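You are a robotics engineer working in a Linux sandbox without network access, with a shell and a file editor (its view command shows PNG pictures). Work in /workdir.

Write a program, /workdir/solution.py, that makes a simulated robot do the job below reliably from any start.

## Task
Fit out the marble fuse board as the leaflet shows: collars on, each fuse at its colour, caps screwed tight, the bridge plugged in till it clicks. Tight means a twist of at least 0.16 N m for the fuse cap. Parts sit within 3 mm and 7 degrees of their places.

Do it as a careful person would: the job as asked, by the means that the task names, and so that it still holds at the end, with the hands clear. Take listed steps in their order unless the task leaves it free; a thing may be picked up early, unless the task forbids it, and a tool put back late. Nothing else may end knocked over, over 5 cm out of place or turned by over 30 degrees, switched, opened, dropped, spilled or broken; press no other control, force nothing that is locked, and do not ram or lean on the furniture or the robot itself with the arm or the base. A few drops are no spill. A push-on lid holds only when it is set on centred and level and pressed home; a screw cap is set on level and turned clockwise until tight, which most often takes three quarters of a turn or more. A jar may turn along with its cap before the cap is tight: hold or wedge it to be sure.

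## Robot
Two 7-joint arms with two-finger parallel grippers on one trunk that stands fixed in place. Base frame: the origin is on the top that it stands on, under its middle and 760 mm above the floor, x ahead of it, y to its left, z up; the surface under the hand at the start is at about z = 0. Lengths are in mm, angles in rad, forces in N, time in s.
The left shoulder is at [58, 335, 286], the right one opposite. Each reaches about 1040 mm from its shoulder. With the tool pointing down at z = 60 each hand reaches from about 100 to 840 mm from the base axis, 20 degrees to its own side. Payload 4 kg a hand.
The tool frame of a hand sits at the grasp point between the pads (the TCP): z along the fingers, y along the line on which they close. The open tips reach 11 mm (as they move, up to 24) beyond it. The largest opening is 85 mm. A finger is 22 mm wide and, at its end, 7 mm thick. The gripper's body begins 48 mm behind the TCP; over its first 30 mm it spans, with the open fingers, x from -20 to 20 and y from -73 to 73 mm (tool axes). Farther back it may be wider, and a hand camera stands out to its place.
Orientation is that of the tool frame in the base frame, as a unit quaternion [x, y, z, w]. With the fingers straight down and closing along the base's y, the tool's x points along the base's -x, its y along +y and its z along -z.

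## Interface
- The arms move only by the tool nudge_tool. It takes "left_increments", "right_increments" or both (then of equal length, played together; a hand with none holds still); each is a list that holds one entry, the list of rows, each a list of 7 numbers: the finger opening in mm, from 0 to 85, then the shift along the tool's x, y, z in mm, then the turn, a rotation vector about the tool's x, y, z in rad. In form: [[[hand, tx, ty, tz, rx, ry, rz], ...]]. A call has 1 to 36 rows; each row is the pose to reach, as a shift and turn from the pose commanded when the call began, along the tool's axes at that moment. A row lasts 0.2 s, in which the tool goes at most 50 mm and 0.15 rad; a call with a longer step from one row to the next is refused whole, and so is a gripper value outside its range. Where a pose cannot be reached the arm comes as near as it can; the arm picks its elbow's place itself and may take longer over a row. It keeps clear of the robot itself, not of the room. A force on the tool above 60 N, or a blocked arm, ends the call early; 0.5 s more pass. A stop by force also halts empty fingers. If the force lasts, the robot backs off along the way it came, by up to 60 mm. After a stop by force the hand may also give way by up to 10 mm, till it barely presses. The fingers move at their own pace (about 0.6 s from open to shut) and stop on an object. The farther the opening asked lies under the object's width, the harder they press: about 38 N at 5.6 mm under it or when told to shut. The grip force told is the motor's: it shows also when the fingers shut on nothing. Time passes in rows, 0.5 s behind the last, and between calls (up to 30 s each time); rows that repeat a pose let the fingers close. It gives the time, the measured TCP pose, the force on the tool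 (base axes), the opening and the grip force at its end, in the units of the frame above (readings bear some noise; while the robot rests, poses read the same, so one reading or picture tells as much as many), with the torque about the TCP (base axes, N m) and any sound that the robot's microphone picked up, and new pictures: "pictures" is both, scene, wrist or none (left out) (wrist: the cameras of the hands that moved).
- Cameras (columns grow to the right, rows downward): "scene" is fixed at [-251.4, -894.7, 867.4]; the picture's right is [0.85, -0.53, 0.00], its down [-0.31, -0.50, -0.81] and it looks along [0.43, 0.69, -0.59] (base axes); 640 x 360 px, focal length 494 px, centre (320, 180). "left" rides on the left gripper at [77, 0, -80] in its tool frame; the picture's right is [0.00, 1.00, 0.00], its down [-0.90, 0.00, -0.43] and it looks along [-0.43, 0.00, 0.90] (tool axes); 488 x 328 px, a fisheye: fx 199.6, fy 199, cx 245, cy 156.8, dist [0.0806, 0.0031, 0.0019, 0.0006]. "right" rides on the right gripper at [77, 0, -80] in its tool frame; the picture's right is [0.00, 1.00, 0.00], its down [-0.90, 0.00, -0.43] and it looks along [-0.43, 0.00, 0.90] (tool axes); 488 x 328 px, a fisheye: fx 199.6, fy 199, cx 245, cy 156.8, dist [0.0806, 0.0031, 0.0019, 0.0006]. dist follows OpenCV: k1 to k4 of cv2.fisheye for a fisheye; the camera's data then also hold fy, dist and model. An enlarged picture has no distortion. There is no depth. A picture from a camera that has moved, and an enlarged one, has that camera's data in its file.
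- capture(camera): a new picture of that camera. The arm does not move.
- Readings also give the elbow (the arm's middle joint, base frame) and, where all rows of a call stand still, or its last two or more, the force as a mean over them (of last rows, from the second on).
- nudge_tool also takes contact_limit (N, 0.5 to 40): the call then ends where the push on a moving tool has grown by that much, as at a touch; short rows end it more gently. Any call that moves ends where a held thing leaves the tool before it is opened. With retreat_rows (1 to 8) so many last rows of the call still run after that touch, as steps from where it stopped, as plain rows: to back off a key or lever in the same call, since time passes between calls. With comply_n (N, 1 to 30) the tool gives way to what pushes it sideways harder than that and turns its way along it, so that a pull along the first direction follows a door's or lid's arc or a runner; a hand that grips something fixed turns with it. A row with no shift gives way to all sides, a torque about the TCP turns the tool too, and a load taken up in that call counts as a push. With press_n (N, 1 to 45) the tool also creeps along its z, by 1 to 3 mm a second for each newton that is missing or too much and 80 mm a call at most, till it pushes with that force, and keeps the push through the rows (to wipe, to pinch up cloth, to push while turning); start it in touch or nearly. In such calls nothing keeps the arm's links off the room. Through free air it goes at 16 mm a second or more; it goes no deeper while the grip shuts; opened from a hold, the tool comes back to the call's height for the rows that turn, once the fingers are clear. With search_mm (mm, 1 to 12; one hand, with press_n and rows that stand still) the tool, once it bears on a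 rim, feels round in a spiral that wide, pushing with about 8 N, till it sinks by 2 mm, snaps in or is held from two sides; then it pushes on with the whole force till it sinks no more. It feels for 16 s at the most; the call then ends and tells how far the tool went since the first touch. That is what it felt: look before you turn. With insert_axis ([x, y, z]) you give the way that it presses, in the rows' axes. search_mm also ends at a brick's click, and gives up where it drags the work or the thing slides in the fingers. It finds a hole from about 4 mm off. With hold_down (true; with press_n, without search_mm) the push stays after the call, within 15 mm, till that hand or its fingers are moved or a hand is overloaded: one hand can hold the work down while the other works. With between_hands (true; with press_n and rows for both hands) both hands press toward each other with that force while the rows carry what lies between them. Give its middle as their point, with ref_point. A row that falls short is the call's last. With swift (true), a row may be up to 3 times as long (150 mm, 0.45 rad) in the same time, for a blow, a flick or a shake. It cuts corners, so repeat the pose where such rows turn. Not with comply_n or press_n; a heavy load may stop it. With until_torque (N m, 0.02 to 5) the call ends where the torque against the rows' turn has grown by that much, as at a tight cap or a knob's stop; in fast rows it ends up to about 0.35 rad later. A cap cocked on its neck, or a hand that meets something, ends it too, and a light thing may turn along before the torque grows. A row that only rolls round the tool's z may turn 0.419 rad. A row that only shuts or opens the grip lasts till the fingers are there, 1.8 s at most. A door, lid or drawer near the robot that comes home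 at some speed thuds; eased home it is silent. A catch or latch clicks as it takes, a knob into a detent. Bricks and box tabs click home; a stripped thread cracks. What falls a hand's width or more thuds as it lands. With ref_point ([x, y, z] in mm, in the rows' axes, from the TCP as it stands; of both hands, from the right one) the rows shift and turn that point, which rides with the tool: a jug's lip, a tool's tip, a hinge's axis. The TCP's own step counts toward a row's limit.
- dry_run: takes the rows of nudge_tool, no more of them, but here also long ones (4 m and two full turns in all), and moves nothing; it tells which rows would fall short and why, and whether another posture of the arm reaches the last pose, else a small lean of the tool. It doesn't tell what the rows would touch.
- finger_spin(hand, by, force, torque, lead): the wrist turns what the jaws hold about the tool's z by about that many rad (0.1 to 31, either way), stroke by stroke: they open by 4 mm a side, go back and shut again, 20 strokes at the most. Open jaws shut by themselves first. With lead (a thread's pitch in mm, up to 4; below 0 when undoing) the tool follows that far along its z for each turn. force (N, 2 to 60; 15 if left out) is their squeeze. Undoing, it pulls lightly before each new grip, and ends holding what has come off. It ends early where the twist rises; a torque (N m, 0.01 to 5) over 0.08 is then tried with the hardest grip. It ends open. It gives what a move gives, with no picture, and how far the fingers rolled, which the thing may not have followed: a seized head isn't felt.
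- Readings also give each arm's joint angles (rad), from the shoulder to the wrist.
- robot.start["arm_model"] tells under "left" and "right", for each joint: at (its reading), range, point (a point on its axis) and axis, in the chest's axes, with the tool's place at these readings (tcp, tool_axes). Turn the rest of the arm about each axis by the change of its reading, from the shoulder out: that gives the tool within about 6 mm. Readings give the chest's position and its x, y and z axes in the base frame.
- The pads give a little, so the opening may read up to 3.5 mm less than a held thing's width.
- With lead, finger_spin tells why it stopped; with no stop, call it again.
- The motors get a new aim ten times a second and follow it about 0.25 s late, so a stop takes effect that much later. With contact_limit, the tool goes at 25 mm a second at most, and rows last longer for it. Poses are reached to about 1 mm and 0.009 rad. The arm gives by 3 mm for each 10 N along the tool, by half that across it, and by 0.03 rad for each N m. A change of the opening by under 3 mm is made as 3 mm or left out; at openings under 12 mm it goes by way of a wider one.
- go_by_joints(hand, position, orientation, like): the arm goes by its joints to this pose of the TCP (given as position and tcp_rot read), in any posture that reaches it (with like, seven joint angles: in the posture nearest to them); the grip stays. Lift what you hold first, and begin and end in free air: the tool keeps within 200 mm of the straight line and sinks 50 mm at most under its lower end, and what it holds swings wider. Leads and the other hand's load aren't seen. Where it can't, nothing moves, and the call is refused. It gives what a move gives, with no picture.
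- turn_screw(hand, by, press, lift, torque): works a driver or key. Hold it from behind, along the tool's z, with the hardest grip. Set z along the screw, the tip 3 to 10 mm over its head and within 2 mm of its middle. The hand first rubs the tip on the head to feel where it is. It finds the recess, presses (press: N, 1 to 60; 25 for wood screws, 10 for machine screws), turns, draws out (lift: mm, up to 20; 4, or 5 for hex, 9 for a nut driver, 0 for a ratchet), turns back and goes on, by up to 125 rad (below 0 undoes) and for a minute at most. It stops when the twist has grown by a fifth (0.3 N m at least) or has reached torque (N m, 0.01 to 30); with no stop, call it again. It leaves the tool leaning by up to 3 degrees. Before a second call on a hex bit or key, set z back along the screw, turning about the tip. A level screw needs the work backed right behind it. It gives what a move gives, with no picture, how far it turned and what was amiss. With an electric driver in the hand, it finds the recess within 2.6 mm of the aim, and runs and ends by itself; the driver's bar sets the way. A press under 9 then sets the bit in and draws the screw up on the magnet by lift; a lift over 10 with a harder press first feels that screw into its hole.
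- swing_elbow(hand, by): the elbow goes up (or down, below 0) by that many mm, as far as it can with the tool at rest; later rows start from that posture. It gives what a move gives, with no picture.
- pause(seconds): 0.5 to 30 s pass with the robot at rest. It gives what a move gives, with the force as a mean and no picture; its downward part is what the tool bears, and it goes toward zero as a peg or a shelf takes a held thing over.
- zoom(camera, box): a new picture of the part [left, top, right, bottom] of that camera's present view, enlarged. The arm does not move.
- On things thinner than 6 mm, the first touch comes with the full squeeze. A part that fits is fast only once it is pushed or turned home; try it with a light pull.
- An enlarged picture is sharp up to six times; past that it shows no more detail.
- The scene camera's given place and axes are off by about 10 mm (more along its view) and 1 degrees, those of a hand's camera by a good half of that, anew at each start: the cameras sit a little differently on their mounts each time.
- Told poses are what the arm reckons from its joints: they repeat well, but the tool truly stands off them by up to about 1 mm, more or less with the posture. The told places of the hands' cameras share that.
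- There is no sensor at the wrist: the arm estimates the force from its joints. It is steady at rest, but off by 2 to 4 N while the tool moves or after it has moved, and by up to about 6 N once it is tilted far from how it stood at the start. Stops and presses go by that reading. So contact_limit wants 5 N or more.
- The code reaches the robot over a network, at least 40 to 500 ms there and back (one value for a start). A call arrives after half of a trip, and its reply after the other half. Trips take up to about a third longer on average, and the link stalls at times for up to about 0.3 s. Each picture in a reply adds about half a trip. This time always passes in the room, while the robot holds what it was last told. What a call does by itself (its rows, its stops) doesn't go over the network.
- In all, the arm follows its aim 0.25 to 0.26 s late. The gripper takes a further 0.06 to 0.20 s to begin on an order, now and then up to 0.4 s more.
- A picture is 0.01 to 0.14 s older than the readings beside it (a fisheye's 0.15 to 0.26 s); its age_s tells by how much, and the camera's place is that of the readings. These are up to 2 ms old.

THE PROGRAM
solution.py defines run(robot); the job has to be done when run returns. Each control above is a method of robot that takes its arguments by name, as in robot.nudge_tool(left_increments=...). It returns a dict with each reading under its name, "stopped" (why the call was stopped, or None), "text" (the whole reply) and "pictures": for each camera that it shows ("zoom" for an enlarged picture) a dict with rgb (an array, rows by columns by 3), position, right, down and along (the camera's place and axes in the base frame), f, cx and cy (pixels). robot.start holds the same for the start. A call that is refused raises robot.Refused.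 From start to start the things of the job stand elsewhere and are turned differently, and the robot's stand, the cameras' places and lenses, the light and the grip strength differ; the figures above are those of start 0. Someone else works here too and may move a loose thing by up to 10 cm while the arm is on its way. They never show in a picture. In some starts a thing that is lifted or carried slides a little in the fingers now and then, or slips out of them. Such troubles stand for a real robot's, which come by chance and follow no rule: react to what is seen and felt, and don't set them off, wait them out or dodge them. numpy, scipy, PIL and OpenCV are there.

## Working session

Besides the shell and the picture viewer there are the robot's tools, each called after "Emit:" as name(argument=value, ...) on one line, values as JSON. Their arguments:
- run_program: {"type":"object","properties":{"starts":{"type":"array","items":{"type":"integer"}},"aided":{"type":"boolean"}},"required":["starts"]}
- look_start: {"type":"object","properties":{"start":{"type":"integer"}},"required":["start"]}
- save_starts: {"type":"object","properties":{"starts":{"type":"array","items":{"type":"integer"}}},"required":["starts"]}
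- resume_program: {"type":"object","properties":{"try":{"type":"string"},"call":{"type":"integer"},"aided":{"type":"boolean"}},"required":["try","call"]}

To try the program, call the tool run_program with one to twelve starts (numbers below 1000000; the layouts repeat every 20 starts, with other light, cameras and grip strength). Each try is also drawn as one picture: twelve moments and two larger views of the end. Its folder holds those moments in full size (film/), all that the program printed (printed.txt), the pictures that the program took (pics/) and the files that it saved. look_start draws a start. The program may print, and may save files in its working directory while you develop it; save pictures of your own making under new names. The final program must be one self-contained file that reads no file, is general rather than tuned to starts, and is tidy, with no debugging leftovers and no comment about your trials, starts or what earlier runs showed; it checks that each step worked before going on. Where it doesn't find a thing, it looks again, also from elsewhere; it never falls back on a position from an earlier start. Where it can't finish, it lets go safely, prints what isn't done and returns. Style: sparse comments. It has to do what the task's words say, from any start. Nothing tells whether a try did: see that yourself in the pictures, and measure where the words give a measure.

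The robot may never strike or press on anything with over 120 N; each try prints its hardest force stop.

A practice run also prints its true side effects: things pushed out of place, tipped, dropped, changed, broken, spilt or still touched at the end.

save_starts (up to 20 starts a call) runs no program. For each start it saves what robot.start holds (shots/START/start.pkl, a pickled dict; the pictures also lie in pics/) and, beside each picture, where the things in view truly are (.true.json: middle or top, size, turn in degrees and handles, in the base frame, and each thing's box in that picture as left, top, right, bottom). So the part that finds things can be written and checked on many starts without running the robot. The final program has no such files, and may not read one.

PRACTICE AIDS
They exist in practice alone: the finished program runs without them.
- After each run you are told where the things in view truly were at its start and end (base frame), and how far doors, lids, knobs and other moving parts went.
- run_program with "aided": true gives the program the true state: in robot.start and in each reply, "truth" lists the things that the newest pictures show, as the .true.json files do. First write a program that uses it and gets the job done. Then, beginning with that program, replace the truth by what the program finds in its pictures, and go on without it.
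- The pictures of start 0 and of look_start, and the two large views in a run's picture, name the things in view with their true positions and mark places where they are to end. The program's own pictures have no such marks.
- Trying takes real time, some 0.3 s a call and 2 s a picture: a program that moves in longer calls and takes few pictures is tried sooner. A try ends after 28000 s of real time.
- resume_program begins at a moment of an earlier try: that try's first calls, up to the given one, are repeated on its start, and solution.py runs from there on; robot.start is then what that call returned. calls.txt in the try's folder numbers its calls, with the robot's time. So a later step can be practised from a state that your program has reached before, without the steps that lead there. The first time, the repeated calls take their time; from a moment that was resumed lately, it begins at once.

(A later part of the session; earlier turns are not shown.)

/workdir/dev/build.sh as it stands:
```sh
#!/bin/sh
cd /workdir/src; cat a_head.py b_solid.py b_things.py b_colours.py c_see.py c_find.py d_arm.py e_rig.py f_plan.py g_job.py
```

Emit:
run_program(starts=[302,303,304,307,308,309,312,313,314,316,318,319])

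```text
start 302: the program ran to its end; ended at 718 s after 274 calls; force stops 0; side effects: none; picture: runs/014_start302/film.png
truly, at the start (base frame, mm): marble fuse board middle [281.0, 26.0, 30.0], turned 80.0 degrees; socket collar middle [225.0, 365.0, 19.0], turned -90.0 degrees; green fuse middle [300.0, 290.0, 35.0], turned -90.0 degrees; socket collar middle [225.0, 290.0, 19.0], turned -90.0 degrees; red fuse middle [300.0, 215.0, 35.0], turned -90.0 degrees; socket collar middle [202.0, 219.0, 19.0], turned 12.0 degrees; blue fuse middle [300.0, 365.0, 35.0], turned -90.0 degrees; two pin bridge middle [284.0, -376.0, 9.0], turned 78.0 degrees; fuse cap middle [194.0, -206.0, 28.0], turned 162.0 degrees; fuse cap middle [268.0, -233.0, 28.0], turned 36.0 degrees; fuse cap middle [209.0, -427.0, 18.0], turned -50.0 degrees; coffee mill crank middle [600.0, 36.0, 237.0], turned to 0.0 degrees (shut 0.0, open 360.0); nutcracker lever middle [602.0, 448.0, 200.0], turned to 100.0 degrees (shut 0.0, open 100.0); fuse board leaflet middle [597.0, -159.0, 133.0], turned -87.0 degrees; nutcracker middle [463.0, 448.0, 29.0], turned -90.0 degrees; fuse rack middle [260.0, 290.0, 16.0], turned -90.0 degrees
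truly, at the end (base frame, mm): marble fuse board middle [282.0, 25.0, 30.0], turned 80.0 degrees; socket collar middle [283.0, -44.0, 45.0], turned -123.0 degrees; green fuse middle [283.0, -44.0, 53.0], turned -93.0 degrees; socket collar middle [295.0, 23.0, 45.0], turned -142.0 degrees; red fuse middle [295.0, 23.0, 53.0], turned -115.0 degrees; socket collar middle [308.0, 90.0, 45.0], turned 36.0 degrees; blue fuse middle [308.0, 89.0, 53.0], turned -144.0 degrees; two pin bridge middle [245.0, 99.0, 45.0], turned 80.0 degrees; fuse cap middle [295.0, 23.0, 66.0], turned -141.0 degrees; fuse cap middle [283.0, -44.0, 66.0], turned 27.0 degrees; fuse cap middle [308.0, 90.0, 66.0], turned 147.0 degrees; crisper box middle [425.0, 606.0, 86.0], turned -90.0 degrees; nutcracker lever middle [602.0, 448.0, 200.0], turned to 100.0 degrees (shut 0.0, open 100.0)
truly, parts that move: coffee mill crank turns from 0 (shut) to 360 (open) degrees: 0 at the start, 0 to 0 on the way, 0 at the end; nutcracker lever turns from 0 (shut) to 100 (open) degrees: 100 at the start, 100 to 100 on the way, 100 at the end
The fuse board is fitted out.

start 303: the program ran to its end; ended at 675 s after 265 calls; force stops 0; side effects: none; picture: runs/014_start303/film.png
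truly, at the start (base frame, mm): marble fuse board middle [352.0, -17.0, 30.0], turned 85.0 degrees; socket collar middle [271.0, 325.0, 19.0], turned 25.0 degrees; green fuse middle [416.0, 211.0, 11.0], turned 92.0 degrees; socket collar middle [275.0, 240.0, 19.0], turned -90.0 degrees; red fuse middle [350.0, 165.0, 35.0], turned -90.0 degrees; socket collar middle [275.0, 165.0, 19.0], turned -90.0 degrees; blue fuse middle [350.0, 315.0, 35.0], turned -90.0 degrees; two pin bridge middle [350.0, -355.0, 33.0], turned -90.0 degrees; fuse cap middle [271.0, -238.0, 28.0], turned 47.0 degrees; fuse cap middle [332.0, -298.0, 28.0], turned 4.0 degrees; fuse cap middle [248.0, -382.0, 28.0], turned -179.0 degrees; coffee mill crank middle [650.0, -14.0, 237.0], turned to 0.0 degrees (shut 0.0, open 360.0); fuse board leaflet middle [630.0, -332.0, 133.0], turned -81.0 degrees; fuse rack middle [310.0, 240.0, 16.0], turned -90.0 degrees; nutcracker lever middle [653.0, 398.0, 200.0], turned to 100.0 degrees (shut 0.0, open 100.0); cap board middle [310.0, -280.0, 13.0], turned -90.0 degrees
truly, at the end (base frame, mm): marble fuse board middle [352.0, -17.0, 30.0], turned 85.0 degrees; socket collar middle [360.0, -86.0, 45.0], turned -56.0 degrees; green fuse middle [360.0, -85.0, 53.0], turned 148.0 degrees; socket collar middle [366.0, -18.0, 45.0], turned -134.0 degrees; red fuse middle [366.0, -18.0, 53.0], turned -109.0 degrees; socket collar middle [373.0, 49.0, 45.0], turned -37.0 degrees; blue fuse middle [372.0, 49.0, 53.0], turned -70.0 degrees; two pin bridge middle [309.0, 53.0, 45.0], turned -95.0 degrees; fuse cap middle [372.0, 50.0, 66.0], turned 116.0 degrees; fuse cap middle [360.0, -86.0, 66.0], turned 38.0 degrees; fuse cap middle [366.0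, -18.0, 66.0], turned 145.0 degrees; crisper box middle [475.0, 556.0, 86.0], turned -90.0 degrees
truly, parts that move: coffee mill crank turns from 0 (shut) to 360 (open) degrees: 0 at the start, 0 to 0 on the way, 0 at the end; nutcracker lever turns from 0 (shut) to 100 (open) degrees: 100 at the start, 100 to 100 on the way, 100 at the end
The fuse board is fitted out.

start 304: the program ran to its end; ended at 864 s after 293 calls; force stops 0; side effects: none; picture: runs/014_start304/film.png
truly, at the start (base frame, mm): marble fuse board middle [211.0, 20.0, 30.0], turned -96.0 degrees; socket collar middle [176.0, 402.0, 19.0], turned -177.0 degrees; green fuse middle [250.0, 290.0, 35.0], turned -90.0 degrees; socket collar middle [175.0, 290.0, 19.0], turned -90.0 degrees; red fuse middle [250.0, 215.0, 35.0], turned -90.0 degrees; socket collar middle [175.0, 215.0, 19.0], turned -90.0 degrees; blue fuse middle [206.0, 345.0, 35.0], turned 43.0 degrees; two pin bridge middle [214.0, -288.0, 19.0], turned -13.0 degrees; fuse cap middle [175.0, -155.0, 28.0], turned -90.0 degrees; fuse cap middle [139.0, -243.0, 28.0], turned 30.0 degrees; fuse cap middle [198.0, -400.0, 18.0], turned 48.0 degrees; coffee mill crank middle [550.0, 36.0, 237.0], turned to 0.0 degrees (shut 0.0, open 360.0); nutcracker lever middle [552.0, 448.0, 200.0], turned to 100.0 degrees (shut 0.0, open 100.0); fuse board leaflet middle [537.0, -290.0, 133.0], turned -94.0 degrees; fuse rack middle [210.0, 290.0, 16.0], turned -90.0 degrees; cap board middle [210.0, -230.0, 13.0], turned -90.0 degrees
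truly, at the end (base frame, mm): marble fuse board middle [211.0, 20.0, 30.0], turned -96.0 degrees; socket collar middle [203.0, 89.0, 45.0], turned -136.0 degrees; green fuse middle [204.0, 89.0, 53.0], turned -63.0 degrees; socket collar middle [197.0, 22.0, 45.0], turned -15.0 degrees; red fuse middle [197.0, 22.0, 53.0], turned -58.0 degrees; socket collar middle [190.0, -45.0, 45.0], turned -45.0 degrees; blue fuse middle [190.0, -46.0, 53.0], turned 85.0 degrees; two pin bridge middle [253.0, -50.0, 45.0], turned -96.0 degrees; fuse cap middle [190.0, -46.0, 66.0], turned -83.0 degrees; fuse cap middle [197.0, 22.0, 66.0], turned 11.0 degrees; fuse cap middle [204.0, 89.0, 66.0], turned 49.0 degrees; crisper box middle [375.0, 606.0, 86.0], turned -90.0 degrees; nutcracker lever middle [552.0, 448.0, 200.0], turned to 100.0 degrees (shut 0.0, open 100.0)
truly, parts that move: coffee mill crank turns from 0 (shut) to 360 (open) degrees: 0 at the start, 0 to 0 on the way, 0 at the end; nutcracker lever turns from 0 (shut) to 100 (open) degrees: 100 at the start, 100 to 100 on the way, 100 at the end
The fuse board is fitted out.

start 307: the program ran to its end; ended at 723 s after 273 calls; force stops 0; side effects: none; picture: runs/014_start307/film.png
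truly, at the start (base frame, mm): marble fuse board middle [259.0, 20.0, 30.0], turned -92.0 degrees; socket collar middle [211.0, 398.0, 19.0], turned -146.0 degrees; green fuse middle [330.0, 318.0, 35.0], turned 27.0 degrees; socket collar middle [239.0, 298.0, 19.0], turned -170.0 degrees; red fuse middle [300.0, 215.0, 35.0], turned -90.0 degrees; socket collar middle [240.0, 193.0, 19.0], turned -146.0 degrees; blue fuse middle [300.0, 365.0, 35.0], turned -90.0 degrees; two pin bridge middle [282.0, -382.0, 9.0], turned -176.0 degrees; fuse cap middle [218.0, -142.0, 28.0], turned -77.0 degrees; fuse cap middle [250.0, -225.0, 28.0], turned 43.0 degrees; fuse cap middle [200.0, -336.0, 28.0], turned 88.0 degrees; nutcracker lever middle [603.0, 448.0, 200.0], turned to 100.0 degrees (shut 0.0, open 100.0); coffee mill crank middle [600.0, 36.0, 237.0], turned to 0.0 degrees (shut 0.0, open 360.0); nutcracker middle [463.0, 448.0, 29.0], turned -90.0 degrees; fuse rack middle [260.0, 290.0, 16.0], turned -90.0 degrees; crisper box middle [425.0, 606.0, 86.0], turned -90.0 degrees
truly, at the end (base frame, mm): marble fuse board middle [259.0, 20.0, 30.0], turned -92.0 degrees; socket collar middle [246.0, 20.0, 45.0], turned -57.0 degrees; green fuse middle [248.0, 88.0, 53.0], turned -31.0 degrees; socket collar middle [247.0, 88.0, 45.0], turned -163.0 degrees; red fuse middle [246.0, 20.0, 53.0], turned -77.0 degrees; socket collar middle [244.0, -48.0, 45.0], turned -128.0 degrees; blue fuse middle [243.0, -48.0, 53.0], turned -71.0 degrees; two pin bridge middle [306.0, -48.0, 45.0], turned 89.0 degrees; fuse cap middle [243.0, -48.0, 66.0], turned -59.0 degrees; fuse cap middle [245.0, 20.0, 66.0], turned 101.0 degrees; fuse cap middle [247.0, 88.0,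 66.0], turned 51.0 degrees; crisper box middle [425.0, 606.0, 86.0], turned -90.0 degrees; nutcracker lever middle [603.0, 448.0, 200.0], turned to 100.0 degrees (shut 0.0, open 100.0)
truly, parts that move: nutcracker lever turns from 0 (shut) to 100 (open) degrees: 100 at the start, 100 to 100 on the way, 100 at the end; coffee mill crank turns from 0 (shut) to 360 (open) degrees: 0 at the start, 0 to 0 on the way, 0 at the end
The fuse board is fitted out.

start 308: the program ran to its end; ended at 766 s after 294 calls; force stops 0; side effects: none; picture: runs/014_start308/film.png
truly, at the start (base frame, mm): marble fuse board middle [303.0, 37.0, 30.0], turned 72.0 degrees; socket collar middle [200.0, 436.0, 9.0], turned -155.0 degrees; green fuse middle [300.0, 290.0, 35.0], turned -90.0 degrees; socket collar middle [210.0, 281.0, 19.0], turned 5.0 degrees; red fuse middle [300.0, 215.0, 35.0], turned -90.0 degrees; socket collar middle [225.0, 215.0, 19.0], turned -90.0 degrees; blue fuse middle [300.0, 365.0, 35.0], turned -90.0 degrees; two pin bridge middle [303.0, -361.0, 15.0], turned 106.0 degrees; fuse cap middle [273.0, -139.0, 28.0], turned -67.0 degrees; fuse cap middle [280.0, -232.0, 28.0], turned 76.0 degrees; fuse cap middle [190.0, -322.0, 28.0], turned -89.0 degrees; nutcracker lever middle [602.0, 448.0, 200.0], turned to 100.0 degrees (shut 0.0, open 100.0); coffee mill crank middle [600.0, 36.0, 237.0], turned to 0.0 degrees (shut 0.0, open 360.0); nutcracker middle [463.0, 448.0, 29.0], turned -90.0 degrees; fuse rack middle [260.0, 290.0, 16.0], turned -90.0 degrees; cap board middle [260.0, -230.0, 13.0], turned -90.0 degrees
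truly, at the end (base frame, mm): marble fuse board middle [303.0, 37.0, 30.0], turned 72.0 degrees; socket collar middle [338.0, 97.0, 45.0], turned -68.0 degrees; green fuse middle [295.0, -32.0, 53.0], turned -51.0 degrees; socket collar middle [296.0, -32.0, 45.0], turned -45.0 degrees; red fuse middle [316.0, 33.0, 53.0], turned -72.0 degrees; socket collar middle [316.0, 33.0, 45.0], turned -56.0 degrees; blue fuse middle [338.0, 98.0, 53.0], turned -61.0 degrees; two pin bridge middle [277.0, 115.0, 45.0], turned 72.0 degrees; fuse cap middle [338.0, 98.0, 66.0], turned 22.0 degrees; fuse cap middle [317.0, 33.0, 66.0], turned 133.0 degrees; fuse cap middle [296.0, -32.0, 66.0], turned -121.0 degrees; crisper box middle [425.0, 606.0, 86.0], turned -90.0 degrees; nutcracker lever middle [602.0, 448.0, 200.0], turned to 100.0 degrees (shut 0.0, open 100.0)
truly, parts that move: nutcracker lever turns from 0 (shut) to 100 (open) degrees: 100 at the start, 100 to 100 on the way, 100 at the end; coffee mill crank turns from 0 (shut) to 360 (open) degrees: 0 at the start, 0 to 0 on the way, 0 at the end
The fuse board is fitted out.

start 309: the program ran to its end; ended at 815 s after 313 calls; force stops 0; side effects: none; picture: runs/014_start309/film.png
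truly, at the start (base frame, mm): marble fuse board middle [352.0, 29.0, 30.0], turned 57.0 degrees; socket collar middle [275.0, 431.0, 9.0], turned -37.0 degrees; green fuse middle [350.0, 290.0, 35.0], turned -90.0 degrees; socket collar middle [239.0, 314.0, 19.0], turned -137.0 degrees; red fuse middle [350.0, 215.0, 35.0], turned -90.0 degrees; socket collar middle [275.0, 215.0, 19.0], turned -90.0 degrees; blue fuse middle [350.0, 365.0, 35.0], turned -90.0 degrees; two pin bridge middle [318.0, -367.0, 9.0], turned -90.0 degrees; fuse cap middle [300.0, -157.0, 28.0], turned -172.0 degrees; fuse cap middle [243.0, -222.0, 28.0], turned -38.0 degrees; fuse cap middle [207.0, -410.0, 18.0], turned -7.0 degrees; coffee mill crank middle [650.0, 36.0, 237.0], turned to 0.0 degrees (shut 0.0, open 360.0); fuse rack middle [310.0, 290.0, 16.0], turned -90.0 degrees; nutcracker lever middle [653.0, 448.0, 200.0], turned to 100.0 degrees (shut 0.0, open 100.0); fuse board leaflet middle [636.0, -269.0, 133.0], turned -91.0 degrees; cap board middle [310.0, -230.0, 13.0], turned -90.0 degrees
truly, at the end (base frame, mm): marble fuse board middle [352.0, 29.0, 30.0], turned 57.0 degrees; socket collar middle [401.0, 78.0, 45.0], turned 79.0 degrees; green fuse middle [326.0, -35.0, 53.0], turned -177.0 degrees; socket collar middle [327.0, -36.0, 45.0], turned -115.0 degrees; red fuse middle [364.0, 22.0, 53.0], turned -94.0 degrees; socket collar middle [364.0, 21.0, 45.0], turned -40.0 degrees; blue fuse middle [401.0, 78.0, 53.0], turned -121.0 degrees; two pin bridge middle [348.0, 111.0, 45.0], turned 56.0 degrees; fuse cap middle [364.0, 22.0, 66.0], turned -163.0 degrees; fuse cap middle [327.0, -35.0, 66.0], turned -65.0 degrees; fuse cap middle [401.0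, 78.0, 66.0], turned 57.0 degrees; crisper box middle [475.0, 606.0, 86.0], turned -90.0 degrees
truly, parts that move: coffee mill crank turns from 0 (shut) to 360 (open) degrees: 0 at the start, 0 to 0 on the way, 0 at the end; nutcracker lever turns from 0 (shut) to 100 (open) degrees: 100 at the start, 100 to 100 on the way, 100 at the end
collar on the red socket: the fingers did not close on the part
The fuse board is fitted out.

start 312: the program ran to its end; ended at 764 s after 306 calls; force stops 0; side effects: none; picture: runs/014_start312/film.png
truly, at the start (base frame, mm): marble fuse board middle [296.0, -68.0, 30.0], turned -25.0 degrees; socket collar middle [213.0, 325.0, 14.0], turned -127.0 degrees; green fuse middle [300.0, 190.0, 35.0], turned -90.0 degrees; socket collar middle [217.0, 242.0, 19.0], turned 127.0 degrees; red fuse middle [300.0, 115.0, 35.0], turned -90.0 degrees; socket collar middle [225.0, 115.0, 19.0], turned -90.0 degrees; blue fuse middle [300.0, 265.0, 35.0], turned -90.0 degrees; two pin bridge middle [256.0, -375.0, 19.0], turned -89.0 degrees; fuse cap middle [212.0, -226.0, 28.0], turned -177.0 degrees; fuse cap middle [245.0, -307.0, 28.0], turned -160.0 degrees; fuse cap middle [247.0, -434.0, 28.0], turned -176.0 degrees; coffee mill crank middle [600.0, -64.0, 237.0], turned to 0.0 degrees (shut 0.0, open 360.0); nutcracker lever middle [602.0, 348.0, 200.0], turned to 100.0 degrees (shut 0.0, open 100.0); fuse board leaflet middle [580.0, -345.0, 133.0], turned -86.0 degrees; cap board middle [251.0, -324.0, 13.0], turned -88.0 degrees; fuse rack middle [260.0, 190.0, 16.0], turned -90.0 degrees
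truly, at the end (base frame, mm): marble fuse board middle [296.0, -68.0, 30.0], turned -25.0 degrees; socket collar middle [291.0, -80.0, 45.0], turned -74.0 degrees; green fuse middle [229.0, -52.0, 53.0], turned -146.0 degrees; socket collar middle [229.0, -52.0, 45.0], turned 152.0 degrees; red fuse middle [291.0, -81.0, 53.0], turned -114.0 degrees; socket collar middle [352.0, -109.0, 45.0], turned -15.0 degrees; blue fuse middle [352.0, -108.0, 53.0], turned -55.0 degrees; two pin bridge middle [377.0, -51.0, 45.0], turned -24.0 degrees; fuse cap middle [291.0, -81.0, 66.0], turned -128.0 degrees; fuse cap middle [352.0, -109.0, 66.0], turned -144.0 degrees; fuse cap middle [229.0, -52.0, 66.0], turned -149.0 degrees; crisper box middle [425.0, 506.0, 86.0], turned -90.0 degrees
truly, parts that move: coffee mill crank turns from 0 (shut) to 360 (open) degrees: 0 at the start, 0 to 0 on the way, 0 at the end; nutcracker lever turns from 0 (shut) to 100 (open) degrees: 100 at the start, 100 to 100 on the way, 100 at the end
bridge: the fingers did not close on the part
The fuse board is fitted out.

start 313: the program ran to its end; ended at 854 s after 301 calls; force stops 0; side effects: none; picture: runs/014_start313/film.png
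truly, at the start (base frame, mm): marble fuse board middle [277.0, -11.0, 30.0], turned 0.0 degrees; socket collar middle [195.0, 414.0, 15.0], turned -37.0 degrees; green fuse middle [300.0, 290.0, 35.0], turned -90.0 degrees; socket collar middle [225.0, 290.0, 19.0], turned -90.0 degrees; red fuse middle [300.0, 215.0, 35.0], turned -90.0 degrees; socket collar middle [225.0, 215.0, 19.0], turned -90.0 degrees; blue fuse middle [300.0, 365.0, 35.0], turned -90.0 degrees; two pin bridge middle [317.0, -389.0, 9.0], turned 80.0 degrees; fuse cap middle [252.0, -186.0, 28.0], turned -61.0 degrees; fuse cap middle [194.0, -248.0, 28.0], turned 174.0 degrees; fuse cap middle [216.0, -322.0, 28.0], turned -63.0 degrees; coffee mill crank middle [600.0, 36.0, 237.0], turned to 0.0 degrees (shut 0.0, open 360.0); nutcracker lever middle [603.0, 448.0, 200.0], turned to 100.0 degrees (shut 0.0, open 100.0); nutcracker middle [463.0, 448.0, 29.0], turned -90.0 degrees; fuse board leaflet middle [612.0, -291.0, 133.0], turned -92.0 degrees; fuse rack middle [260.0, 290.0, 16.0], turned -90.0 degrees
truly, at the end (base frame, mm): marble fuse board middle [277.0, -10.0, 30.0], turned 0.0 degrees; socket collar middle [345.0, -25.0, 45.0], turned -106.0 degrees; green fuse middle [208.0, -24.0, 53.0], turned -104.0 degrees; socket collar middle [208.0, -24.0, 45.0], turned -59.0 degrees; red fuse middle [276.0, -24.0, 53.0], turned -61.0 degrees; socket collar middle [276.0, -25.0, 45.0], turned -98.0 degrees; blue fuse middle [345.0, -25.0, 53.0], turned 163.0 degrees; two pin bridge middle [343.0, 38.0, 45.0], turned 0.0 degrees; fuse cap middle [344.0, -25.0, 66.0], turned -47.0 degrees; fuse cap middle [276.0, -24.0, 66.0], turned -113.0 degrees; fuse cap middle [208.0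, -24.0, 66.0], turned -40.0 degrees; crisper box middle [424.0, 611.0, 85.0], turned -92.0 degrees; nutcracker lever middle [603.0, 448.0, 200.0], turned to 100.0 degrees (shut 0.0, open 100.0)
truly, parts that move: coffee mill crank turns from 0 (shut) to 360 (open) degrees: 0 at the start, 0 to 0 on the way, 0 at the end; nutcracker lever turns from 0 (shut) to 100 (open) degrees: 100 at the start, 100 to 100 on the way, 100 at the end
collar on the blue socket: the fingers did not close on the part
The fuse board is fitted out.

start 314: the program ran to its end; ended at 745 s after 278 calls; force stops 0; side effects: none; picture: runs/014_start314/film.png
truly, at the start (base frame, mm): marble fuse board middle [267.0, 15.0, 30.0], turned -96.0 degrees; socket collar middle [198.0, 428.0, 14.0], turned -38.0 degrees; green fuse middle [300.0, 290.0, 35.0], turned -90.0 degrees; socket collar middle [225.0, 290.0, 19.0], turned -90.0 degrees; red fuse middle [300.0, 215.0, 35.0], turned -90.0 degrees; socket collar middle [231.0, 197.0, 19.0], turned -59.0 degrees; blue fuse middle [300.0, 365.0, 35.0], turned -90.0 degrees; two pin bridge middle [273.0, -376.0, 9.0], turned -72.0 degrees; fuse cap middle [195.0, -160.0, 28.0], turned 83.0 degrees; fuse cap middle [225.0, -230.0, 28.0], turned -90.0 degrees; fuse cap middle [213.0, -371.0, 18.0], turned -119.0 degrees; coffee mill crank middle [600.0, 36.0, 237.0], turned to 0.0 degrees (shut 0.0, open 360.0); nutcracker lever middle [603.0, 448.0, 200.0], turned to 100.0 degrees (shut 0.0, open 100.0); fuse rack middle [260.0, 290.0, 16.0], turned -90.0 degrees; cap board middle [260.0, -230.0, 13.0], turned -90.0 degrees; fuse board leaflet middle [572.0, -292.0, 133.0], turned -93.0 degrees
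truly, at the end (base frame, mm): marble fuse board middle [267.0, 16.0, 30.0], turned -96.0 degrees; socket collar middle [246.0, -50.0, 45.0], turned -13.0 degrees; green fuse middle [260.0, 85.0, 53.0], turned -114.0 degrees; socket collar middle [260.0, 85.0, 45.0], turned -77.0 degrees; red fuse middle [254.0, 17.0, 53.0], turned -137.0 degrees; socket collar middle [253.0, 18.0, 45.0], turned -71.0 degrees; blue fuse middle [245.0, -50.0, 53.0], turned -65.0 degrees; two pin bridge middle [309.0, -55.0, 45.0], turned -97.0 degrees; fuse cap middle [246.0, -50.0, 66.0], turned 92.0 degrees; fuse cap middle [253.0, 17.0, 66.0], turned -22.0 degrees; fuse cap middle [261.0, 85.0, 66.0], turned -102.0 degrees; crisper box middle [425.0, 606.0, 86.0], turned -90.0 degrees; nutcracker lever middle [603.0, 448.0, 200.0], turned to 100.0 degrees (shut 0.0, open 100.0)
truly, parts that move: coffee mill crank turns from 0 (shut) to 360 (open) degrees: 0 at the start, 0 to 0 on the way, 0 at the end; nutcracker lever turns from 0 (shut) to 100 (open) degrees: 100 at the start, 100 to 100 on the way, 100 at the end
The fuse board is fitted out.

start 316: the program ran to its end; ended at 732 s after 288 calls; force stops 0; side effects: none; picture: runs/014_start316/film.png
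truly, at the start (base frame, mm): marble fuse board middle [259.0, 35.0, 30.0], turned -80.0 degrees; socket collar middle [240.0, 385.0, 19.0], turned -109.0 degrees; green fuse middle [300.0, 290.0, 35.0], turned -90.0 degrees; socket collar middle [225.0, 290.0, 19.0], turned -90.0 degrees; red fuse middle [267.0, 219.0, 35.0], turned -23.0 degrees; socket collar middle [199.0, 212.0, 19.0], turned -176.0 degrees; blue fuse middle [300.0, 365.0, 35.0], turned -90.0 degrees; two pin bridge middle [243.0, -382.0, 9.0], turned -67.0 degrees; fuse cap middle [202.0, -129.0, 28.0], turned -166.0 degrees; fuse cap middle [199.0, -224.0, 28.0], turned 44.0 degrees; fuse cap middle [188.0, -320.0, 28.0], turned -124.0 degrees; nutcracker lever middle [603.0, 448.0, 200.0], turned to 100.0 degrees (shut 0.0, open 100.0); coffee mill crank middle [600.0, 36.0, 237.0], turned to 0.0 degrees (shut 0.0, open 360.0); nutcracker middle [463.0, 448.0, 29.0], turned -90.0 degrees; fuse rack middle [260.0, 290.0, 16.0], turned -90.0 degrees; crisper box middle [425.0, 606.0, 86.0], turned -90.0 degrees
truly, at the end (base frame, mm): marble fuse board middle [260.0, 36.0, 30.0], turned -81.0 degrees; socket collar middle [235.0, 100.0, 45.0], turned -64.0 degrees; green fuse middle [235.0, 100.0, 53.0], turned -57.0 degrees; socket collar middle [246.0, 34.0, 45.0], turned -101.0 degrees; red fuse middle [246.0, 34.0, 53.0], turned 9.0 degrees; socket collar middle [257.0, -33.0, 45.0], turned -169.0 degrees; blue fuse middle [257.0, -33.0, 53.0], turned -96.0 degrees; two pin bridge middle [319.0, -21.0, 45.0], turned -81.0 degrees; fuse cap middle [257.0, -33.0, 66.0], turned 179.0 degrees; fuse cap middle [246.0, 34.0, 66.0], turned 117.0 degrees; fuse cap middle [235.0, 101.0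, 66.0], turned -169.0 degrees; crisper box middle [425.0, 606.0, 86.0], turned -90.0 degrees; nutcracker lever middle [603.0, 448.0, 200.0], turned to 100.0 degrees (shut 0.0, open 100.0)
truly, parts that move: nutcracker lever turns from 0 (shut) to 100 (open) degrees: 100 at the start, 100 to 100 on the way, 100 at the end; coffee mill crank turns from 0 (shut) to 360 (open) degrees: 0 at the start, 0 to 0 on the way, 0 at the end
The fuse board is fitted out.

start 318: the program ran to its end; ended at 741 s after 279 calls; force stops 0; side effects: none; picture: runs/014_start318/film.png
truly, at the start (base frame, mm): marble fuse board middle [316.0, 48.0, 30.0], turned -87.0 degrees; socket collar middle [275.0, 365.0, 19.0], turned -90.0 degrees; green fuse middle [410.0, 312.0, 11.0], turned -91.0 degrees; socket collar middle [275.0, 290.0, 19.0], turned -90.0 degrees; red fuse middle [350.0, 215.0, 35.0], turned -90.0 degrees; socket collar middle [275.0, 215.0, 19.0], turned -90.0 degrees; blue fuse middle [350.0, 365.0, 35.0], turned -90.0 degrees; two pin bridge middle [344.0, -338.0, 33.0], turned -91.0 degrees; fuse cap middle [321.0, -178.0, 28.0], turned 130.0 degrees; fuse cap middle [312.0, -273.0, 28.0], turned -143.0 degrees; fuse cap middle [290.0, -351.0, 28.0], turned 47.0 degrees; nutcracker lever middle [652.0, 448.0, 200.0], turned to 100.0 degrees (shut 0.0, open 100.0); coffee mill crank middle [650.0, 36.0, 237.0], turned to 0.0 degrees (shut 0.0, open 360.0); fuse rack middle [310.0, 290.0, 16.0], turned -90.0 degrees; nutcracker middle [513.0, 448.0, 29.0], turned -90.0 degrees; cap board middle [305.0, -262.0, 13.0], turned -91.0 degrees
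truly, at the end (base frame, mm): marble fuse board middle [316.0, 48.0, 30.0], turned -87.0 degrees; socket collar middle [302.0, 47.0, 45.0], turned -100.0 degrees; green fuse middle [299.0, 115.0, 53.0], turned -16.0 degrees; socket collar middle [299.0, 115.0, 45.0], turned -68.0 degrees; red fuse middle [302.0, 47.0, 53.0], turned -121.0 degrees; socket collar middle [305.0, -21.0, 45.0], turned -74.0 degrees; blue fuse middle [305.0, -21.0, 53.0], turned -92.0 degrees; two pin bridge middle [368.0, -16.0, 45.0], turned -88.0 degrees; fuse cap middle [305.0, -21.0, 66.0], turned 169.0 degrees; fuse cap middle [302.0, 47.0, 66.0], turned -115.0 degrees; fuse cap middle [299.0, 115.0, 66.0], turned 63.0 degrees; crisper box middle [475.0, 606.0, 86.0], turned -90.0 degrees
truly, parts that move: nutcracker lever turns from 0 (shut) to 100 (open) degrees: 100 at the start, 100 to 100 on the way, 100 at the end; coffee mill crank turns from 0 (shut) to 360 (open) degrees: 0 at the start, 0 to 0 on the way, 0 at the end
The fuse board is fitted out.

start 319: the program ran to its end; ended at 762 s after 265 calls; force stops 0; side effects: none; picture: runs/014_start319/film.png
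truly, at the start (base frame, mm): marble fuse board middle [257.0, 30.0, 30.0], turned -91.0 degrees; socket collar middle [222.0, 420.0, 15.0], turned 141.0 degrees; green fuse middle [300.0, 290.0, 35.0], turned -90.0 degrees; socket collar middle [225.0, 290.0, 19.0], turned -90.0 degrees; red fuse middle [300.0, 215.0, 35.0], turned -90.0 degrees; socket collar middle [225.0, 191.0, 19.0], turned -118.0 degrees; blue fuse middle [300.0, 365.0, 35.0], turned -90.0 degrees; two pin bridge middle [352.0, -345.0, 11.0], turned -134.0 degrees; fuse cap middle [190.0, -199.0, 28.0], turned -69.0 degrees; fuse cap middle [266.0, -245.0, 28.0], turned 94.0 degrees; fuse cap middle [257.0, -343.0, 28.0], turned 124.0 degrees; coffee mill crank middle [600.0, 36.0, 237.0], turned to 0.0 degrees (shut 0.0, open 360.0); nutcracker lever middle [603.0, 448.0, 200.0], turned to 100.0 degrees (shut 0.0, open 100.0); fuse board leaflet middle [586.0, -224.0, 133.0], turned -87.0 degrees; nutcracker middle [463.0, 448.0, 29.0], turned -90.0 degrees; fuse rack middle [260.0, 290.0, 16.0], turned -90.0 degrees
truly, at the end (base frame, mm): marble fuse board middle [257.0, 30.0, 30.0], turned -91.0 degrees; socket collar middle [242.0, -38.0, 45.0], turned 169.0 degrees; green fuse middle [243.0, 97.0, 53.0], turned -121.0 degrees; socket collar middle [243.0, 98.0, 45.0], turned -85.0 degrees; red fuse middle [242.0, 30.0, 53.0], turned -92.0 degrees; socket collar middle [243.0, 30.0, 45.0], turned -111.0 degrees; blue fuse middle [242.0, -38.0, 53.0], turned -79.0 degrees; two pin bridge middle [305.0, -37.0, 45.0], turned -91.0 degrees; fuse cap middle [242.0, -38.0, 66.0], turned -58.0 degrees; fuse cap middle [243.0, 30.0, 66.0], turned 109.0 degrees; fuse cap middle [244.0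, 98.0, 66.0], turned 162.0 degrees; crisper box middle [425.0, 606.0, 86.0], turned -90.0 degrees; nutcracker lever middle [603.0, 448.0, 200.0], turned to 100.0 degrees (shut 0.0, open 100.0)
truly, parts that move: coffee mill crank turns from 0 (shut) to 360 (open) degrees: 0 at the start, 0 to 0 on the way, 0 at the end; nutcracker lever turns from 0 (shut) to 100 (open) degrees: 100 at the start, 100 to 100 on the way, 100 at the end
The fuse board is fitted out.
```

```bash
cd /workdir; ls; wc -l solution.py; dev/build.sh | cmp - solution.py && echo same; ls runs | tail -14; ls runs/014_start313 | head; cat runs/014_start313/printed.txt
```

```text
dev
pics
runs
shots
solution.py
src
start0
summ.py
2011 solution.py
same
013_start256
013_start257
014_start302
014_start303
014_start304
014_start307
014_start308
014_start309
014_start312
014_start313
014_start314
014_start316
014_start318
014_start319
calls.txt
film
film.png
pics
printed.txt
solution.py
collar on the blue socket: the fingers did not close on the part
The fuse board is fitted out.
```

View /workdir/runs/014_start313/film.png

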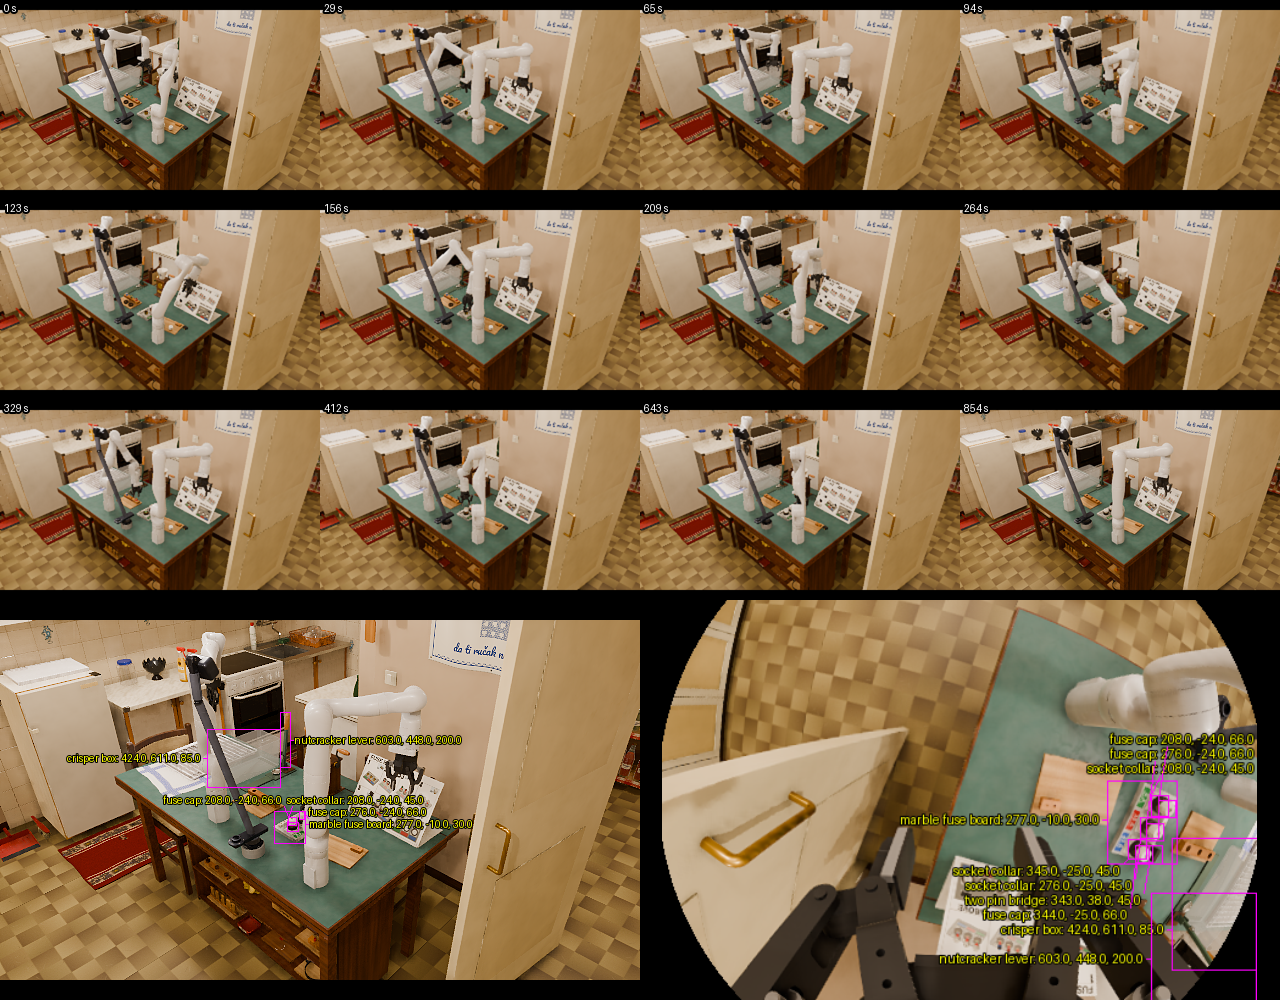

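```bash
cd /workdir; ls runs/014_start313/film runs/014_start313/pics | head -120; wc -l runs/014_start313/calls.txt; head -80 runs/014_start313/calls.txt | cut -c1-220
```

```text
runs/014_start313/film:
00_0s.png
01_29s.png
02_65s.png
03_94s.png
04_123s.png
05_156s.png
06_209s.png
07_264s.png
08_329s.png
09_412s.png
10_643s.png
11_854s.png

runs/014_start313/pics:
000_left.json
000_left.png
000_right.json
000_right.png
000_scene.json
000_scene.png
003_zoom.json
003_zoom.png
004_zoom.json
004_zoom.png
015_zoom.json
015_zoom.png
018_zoom.json
018_zoom.png
020_zoom.json
020_zoom.png
030_zoom.json
030_zoom.png
031_zoom.json
031_zoom.png
033_zoom.json
033_zoom.png
034_zoom.json
034_zoom.png
035_zoom.json
035_zoom.png
036_zoom.json
036_zoom.png
037_zoom.json
037_zoom.png
039_zoom.json
039_zoom.png
045_zoom.json
045_zoom.png
050_zoom.json
050_zoom.png
053_zoom.json
053_zoom.png
061_zoom.json
061_zoom.png
062_zoom.json
062_zoom.png
064_zoom.json
064_zoom.png
065_zoom.json
065_zoom.png
066_zoom.json
066_zoom.png
073_zoom.json
073_zoom.png
081_zoom.json
081_zoom.png
085_zoom.json
085_zoom.png
089_zoom.json
089_zoom.png
092_zoom.json
092_zoom.png
101_zoom.json
101_zoom.png
104_zoom.json
104_zoom.png
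109_zoom.json
109_zoom.png
126_zoom.json
126_zoom.png
137_zoom.json
137_zoom.png
138_zoom.json
138_zoom.png
139_zoom.json
139_zoom.png
140_zoom.json
140_zoom.png
141_zoom.json
141_zoom.png
143_zoom.json
143_zoom.png
148_zoom.json
148_zoom.png
155_zoom.json
155_zoom.png
159_zoom.json
159_zoom.png
163_zoom.json
163_zoom.png
169_zoom.json
169_zoom.png
178_zoom.json
178_zoom.png
181_zoom.json
181_zoom.png
185_zoom.json
185_zoom.png
187_zoom.json
187_zoom.png
196_zoom.json
196_zoom.png
199_zoom.json
199_zoom.png
203_zoom.json
203_zoom.png
206_zoom.json
206_zoom.png
213_zoom.json
301 runs/014_start313/calls.txt
1 2.4 s nudge_tool
2 4.6 s nudge_tool
3 4.9 s zoom
4 5.4 s zoom
5 8.4 s go_by_joints
6 15.2 s go_by_joints
7 22.0 s go_by_joints
8 24.8 s go_by_joints
9 25.8 s nudge_tool
10 29.5 s nudge_tool
11 29.8 s zoom
12 34.6 s nudge_tool
13 34.9 s zoom
14 36.7 s nudge_tool
15 37.0 s zoom
16 44.6 s go_by_joints
17 47.5 s go_by_joints
18 50.5 s go_by_joints
19 54.1 s go_by_joints
20 56.0 s go_by_joints
21 57.1 s nudge_tool
22 57.4 s zoom
23 64.9 s zoom
24 65.9 s zoom
25 66.9 s zoom
26 67.9 s zoom
27 68.9 s zoom
28 70.0 s zoom
29 71.5 s zoom
30 77.0 s nudge_tool
31 81.8 s nudge_tool
32 86.7 s nudge_tool
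33 87.0 s zoom
34 94.5 s go_by_joints
35 96.5 s go_by_joints
36 97.5 s nudge_tool
37 97.9 s zoom
38 99.8 s nudge_tool
39 100.1 s zoom
40 106.8 s go_by_joints
41 109.8 s go_by_joints
42 114.6 s go_by_joints
43 116.5 s go_by_joints
44 117.5 s nudge_tool
45 117.8 s zoom
46 122.5 s zoom
47 123.4 s zoom
48 124.4 s zoom
49 125.3 s zoom
50 131.7 s nudge_tool
51 136.5 s nudge_tool
52 140.0 s nudge_tool
53 143.4 s nudge_tool
54 143.7 s zoom
55 144.8 s dry_run
56 146.2 s nudge_tool
57 147.9 s nudge_tool
58 149.6 s nudge_tool
59 151.0 s nudge_tool
60 153.9 s nudge_tool
61 154.2 s zoom
62 155.0 s dry_run
63 156.2 s nudge_tool
64 156.6 s zoom
65 159.6 s nudge_tool
66 160.8 s nudge_tool
67 162.0 s nudge_tool
68 162.3 s zoom
69 165.4 s nudge_tool
70 165.7 s zoom
71 167.8 s nudge_tool
72 168.2 s dry_run
73 169.6 s nudge_tool
74 171.2 s nudge_tool
75 173.2 s nudge_tool
76 174.5 s nudge_tool
77 177.3 s nudge_tool
78 177.6 s zoom
79 178.2 s dry_run
80 179.4 s nudge_tool
```

```bash
cd /workdir; sed -n 80,301p runs/014_start313/calls.txt | awk '{printf "%s:%s:%s  ", $1,$2,$4} END{print ""}'; ls runs/014_start313/pics/*.png | wc -l; cat runs/014_start313/pics/015_zoom.json; ls dev src; wc -l src/*
```

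```text
80:179.4:nudge_tool  81:179.8:zoom  82:182.8:nudge_tool  83:184.0:nudge_tool  84:185.2:nudge_tool  85:185.5:zoom  86:190.1:nudge_tool  87:193.5:nudge_tool  88:195.4:go_by_joints  89:198.2:go_by_joints  90:200.0:go_by_joints  91:205.0:go_by_joints  92:209.0:go_by_joints  93:211.3:go_by_joints  94:214.0:go_by_joints  95:216.8:go_by_joints  96:219.4:go_by_joints  97:220.9:go_by_joints  98:222.4:nudge_tool  99:222.7:zoom  100:223.8:dry_run  101:225.2:nudge_tool  102:227.1:nudge_tool  103:228.7:nudge_tool  104:230.4:nudge_tool  105:231.8:nudge_tool  106:236.6:nudge_tool  107:241.2:nudge_tool  108:243.7:nudge_tool  109:244.0:zoom  110:247.0:zoom  111:247.8:zoom  112:248.5:zoom  113:249.3:zoom  114:250.1:zoom  115:254.2:nudge_tool  116:258.8:nudge_tool  117:264.1:nudge_tool  118:264.4:zoom  119:265.6:dry_run  120:267.9:nudge_tool  121:269.6:nudge_tool  122:271.5:nudge_tool  123:273.1:nudge_tool  124:277.5:nudge_tool  125:277.8:zoom  126:278.8:dry_run  127:280.0:nudge_tool  128:280.4:zoom  129:283.2:nudge_tool  130:284.4:nudge_tool  131:286.4:nudge_tool  132:286.7:zoom  133:291.1:nudge_tool  134:294.7:nudge_tool  135:297.7:nudge_tool  136:300.5:nudge_tool  137:300.8:zoom  138:303.1:nudge_tool  139:303.4:dry_run  140:304.6:nudge_tool  141:306.5:nudge_tool  142:307.9:nudge_tool  143:309.3:nudge_tool  144:312.3:nudge_tool  145:312.6:zoom  146:313.4:dry_run  147:314.6:nudge_tool  148:314.9:zoom  149:318.1:nudge_tool  150:319.3:nudge_tool  151:320.5:nudge_tool  152:320.8:zoom  153:324.2:nudge_tool  154:324.5:zoom  155:327.5:nudge_tool  156:327.8:dry_run  157:329.2:nudge_tool  158:331.1:nudge_tool  159:332.6:nudge_tool  160:333.9:nudge_tool  161:336.6:nudge_tool  162:336.9:zoom  163:337.7:dry_run  164:339.2:nudge_tool  165:339.5:zoom  166:342.6:nudge_tool  167:343.8:nudge_tool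  168:345.0:nudge_tool  169:345.3:zoom  170:349.1:nudge_tool  171:349.4:zoom  172:350.6:dry_run  173:352.1:nudge_tool  174:353.9:nudge_tool  175:355.3:nudge_tool  176:356.6:nudge_tool  177:361.1:nudge_tool  178:361.4:zoom  179:362.4:dry_run  180:363.8:nudge_tool  181:364.1:zoom  182:367.5:nudge_tool  183:368.7:nudge_tool  184:369.9:nudge_tool  185:370.2:zoom  186:375.1:nudge_tool  187:378.9:nudge_tool  188:382.5:nudge_tool  189:386.0:nudge_tool  190:389.4:nudge_tool  191:389.7:zoom  192:391.3:dry_run  193:392.7:nudge_tool  194:394.7:nudge_tool  195:396.6:nudge_tool  196:398.0:nudge_tool  197:401.1:nudge_tool  198:401.4:zoom  199:402.2:dry_run  200:403.4:nudge_tool  201:403.7:zoom  202:406.6:nudge_tool  203:407.8:nudge_tool  204:409.0:nudge_tool  205:409.4:zoom  206:411.8:nudge_tool  207:412.2:zoom  208:414.1:nudge_tool  209:416.1:nudge_tool  210:481.7:finger_spin  211:509.4:finger_spin  212:510.6:nudge_tool  213:510.9:zoom  214:515.2:nudge_tool  215:515.5:zoom  216:518.1:nudge_tool  217:518.4:dry_run  218:520.0:nudge_tool  219:522.1:nudge_tool  220:523.5:nudge_tool  221:524.9:nudge_tool  222:528.5:nudge_tool  223:528.8:zoom  224:529.6:dry_run  225:530.8:nudge_tool  226:531.1:zoom  227:533.8:nudge_tool  228:535.0:nudge_tool  229:536.2:nudge_tool  230:536.6:zoom  231:539.0:nudge_tool  232:539.3:zoom  233:541.4:nudge_tool  234:543.4:nudge_tool  235:610.1:finger_spin  236:636.7:finger_spin  237:637.9:nudge_tool  238:638.2:zoom  239:643.5:nudge_tool  240:643.8:zoom  241:646.2:nudge_tool  242:646.6:dry_run  243:648.3:nudge_tool  244:650.4:nudge_tool  245:652.3:nudge_tool  246:653.7:nudge_tool  247:656.0:nudge_tool  248:656.3:zoom  249:657.0:dry_run  250:658.2:nudge_tool  251:658.5:zoom  252:661.2:nudge_tool  253:662.4:nudge_tool  254:663.6:nudge_tool  255:663.9:zoom  256:666.1:nudge_tool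  257:666.4:zoom  258:668.3:nudge_tool  259:670.3:nudge_tool  260:737.7:finger_spin  261:762.5:finger_spin  262:763.7:nudge_tool  263:764.0:zoom  264:771.4:go_by_joints  265:774.0:go_by_joints  266:777.1:go_by_joints  267:781.0:go_by_joints  268:782.4:go_by_joints  269:784.0:nudge_tool  270:784.3:zoom  271:790.5:nudge_tool  272:790.8:dry_run  273:792.6:nudge_tool  274:794.2:nudge_tool  275:796.2:nudge_tool  276:797.6:nudge_tool  277:803.0:nudge_tool  278:807.5:nudge_tool  279:811.3:nudge_tool  280:811.6:zoom  281:812.1:zoom  282:813.0:dry_run  283:814.4:nudge_tool  284:816.6:nudge_tool  285:818.0:nudge_tool  286:819.2:nudge_tool  287:820.8:nudge_tool  288:824.5:nudge_tool  289:827.7:nudge_tool  290:830.7:nudge_tool  291:831.0:zoom  292:831.7:dry_run  293:833.3:nudge_tool  294:833.6:zoom  295:835.7:nudge_tool  296:841.0:nudge_tool  297:842.2:nudge_tool  298:843.5:nudge_tool  299:844.7:nudge_tool  300:849.2:nudge_tool  301:853.4:nudge_tool  
78
{"position": [204.0, -11.4, 293.8], "right": [-0.0024, 1.0, 0.0013], "down": [0.905, 0.0016, 0.4254], "along": [0.4254, 0.0021, -0.905], "f": 443.2, "cx": 246.9, "cy": 352.7, "age_s": 0.185}dev:
build.sh
cal.pkl
cal_old.pkl
cases_far.pkl
cases_near.pkl
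dims.py
ed.py
events.py
exp_data.py
exp_lib.py
exp_phys.py
hooks.py
kin0.py
learn.py
lib0.py
load.py
mk.sh
mock.py
mont.py
moves.py
prog.py
rec.py
same.py
sc.py
t_board.py
t_bridge.py
t_cal.py
t_cls.py
t_conf.py
t_dbg.py
t_dims.py
t_dims2.py
t_find.py
t_hand.py
t_ik.py
t_ik2.py
t_lag.py
t_near.py
t_parts.py
tri.py
v1.py
v2.py
x_torque.py

src:
a_head.py
b_colours.py
b_solid.py
b_things.py
c_find.py
c_see.py
d_arm.py
e_rig.py
f_plan.py
g_job.py
    65 src/a_head.py
    35 src/b_colours.py
   117 src/b_solid.py
    70 src/b_things.py
   328 src/c_find.py
   206 src/c_see.py
   124 src/d_arm.py
   181 src/e_rig.py
   268 src/f_plan.py
   617 src/g_job.py
  2011 total
```

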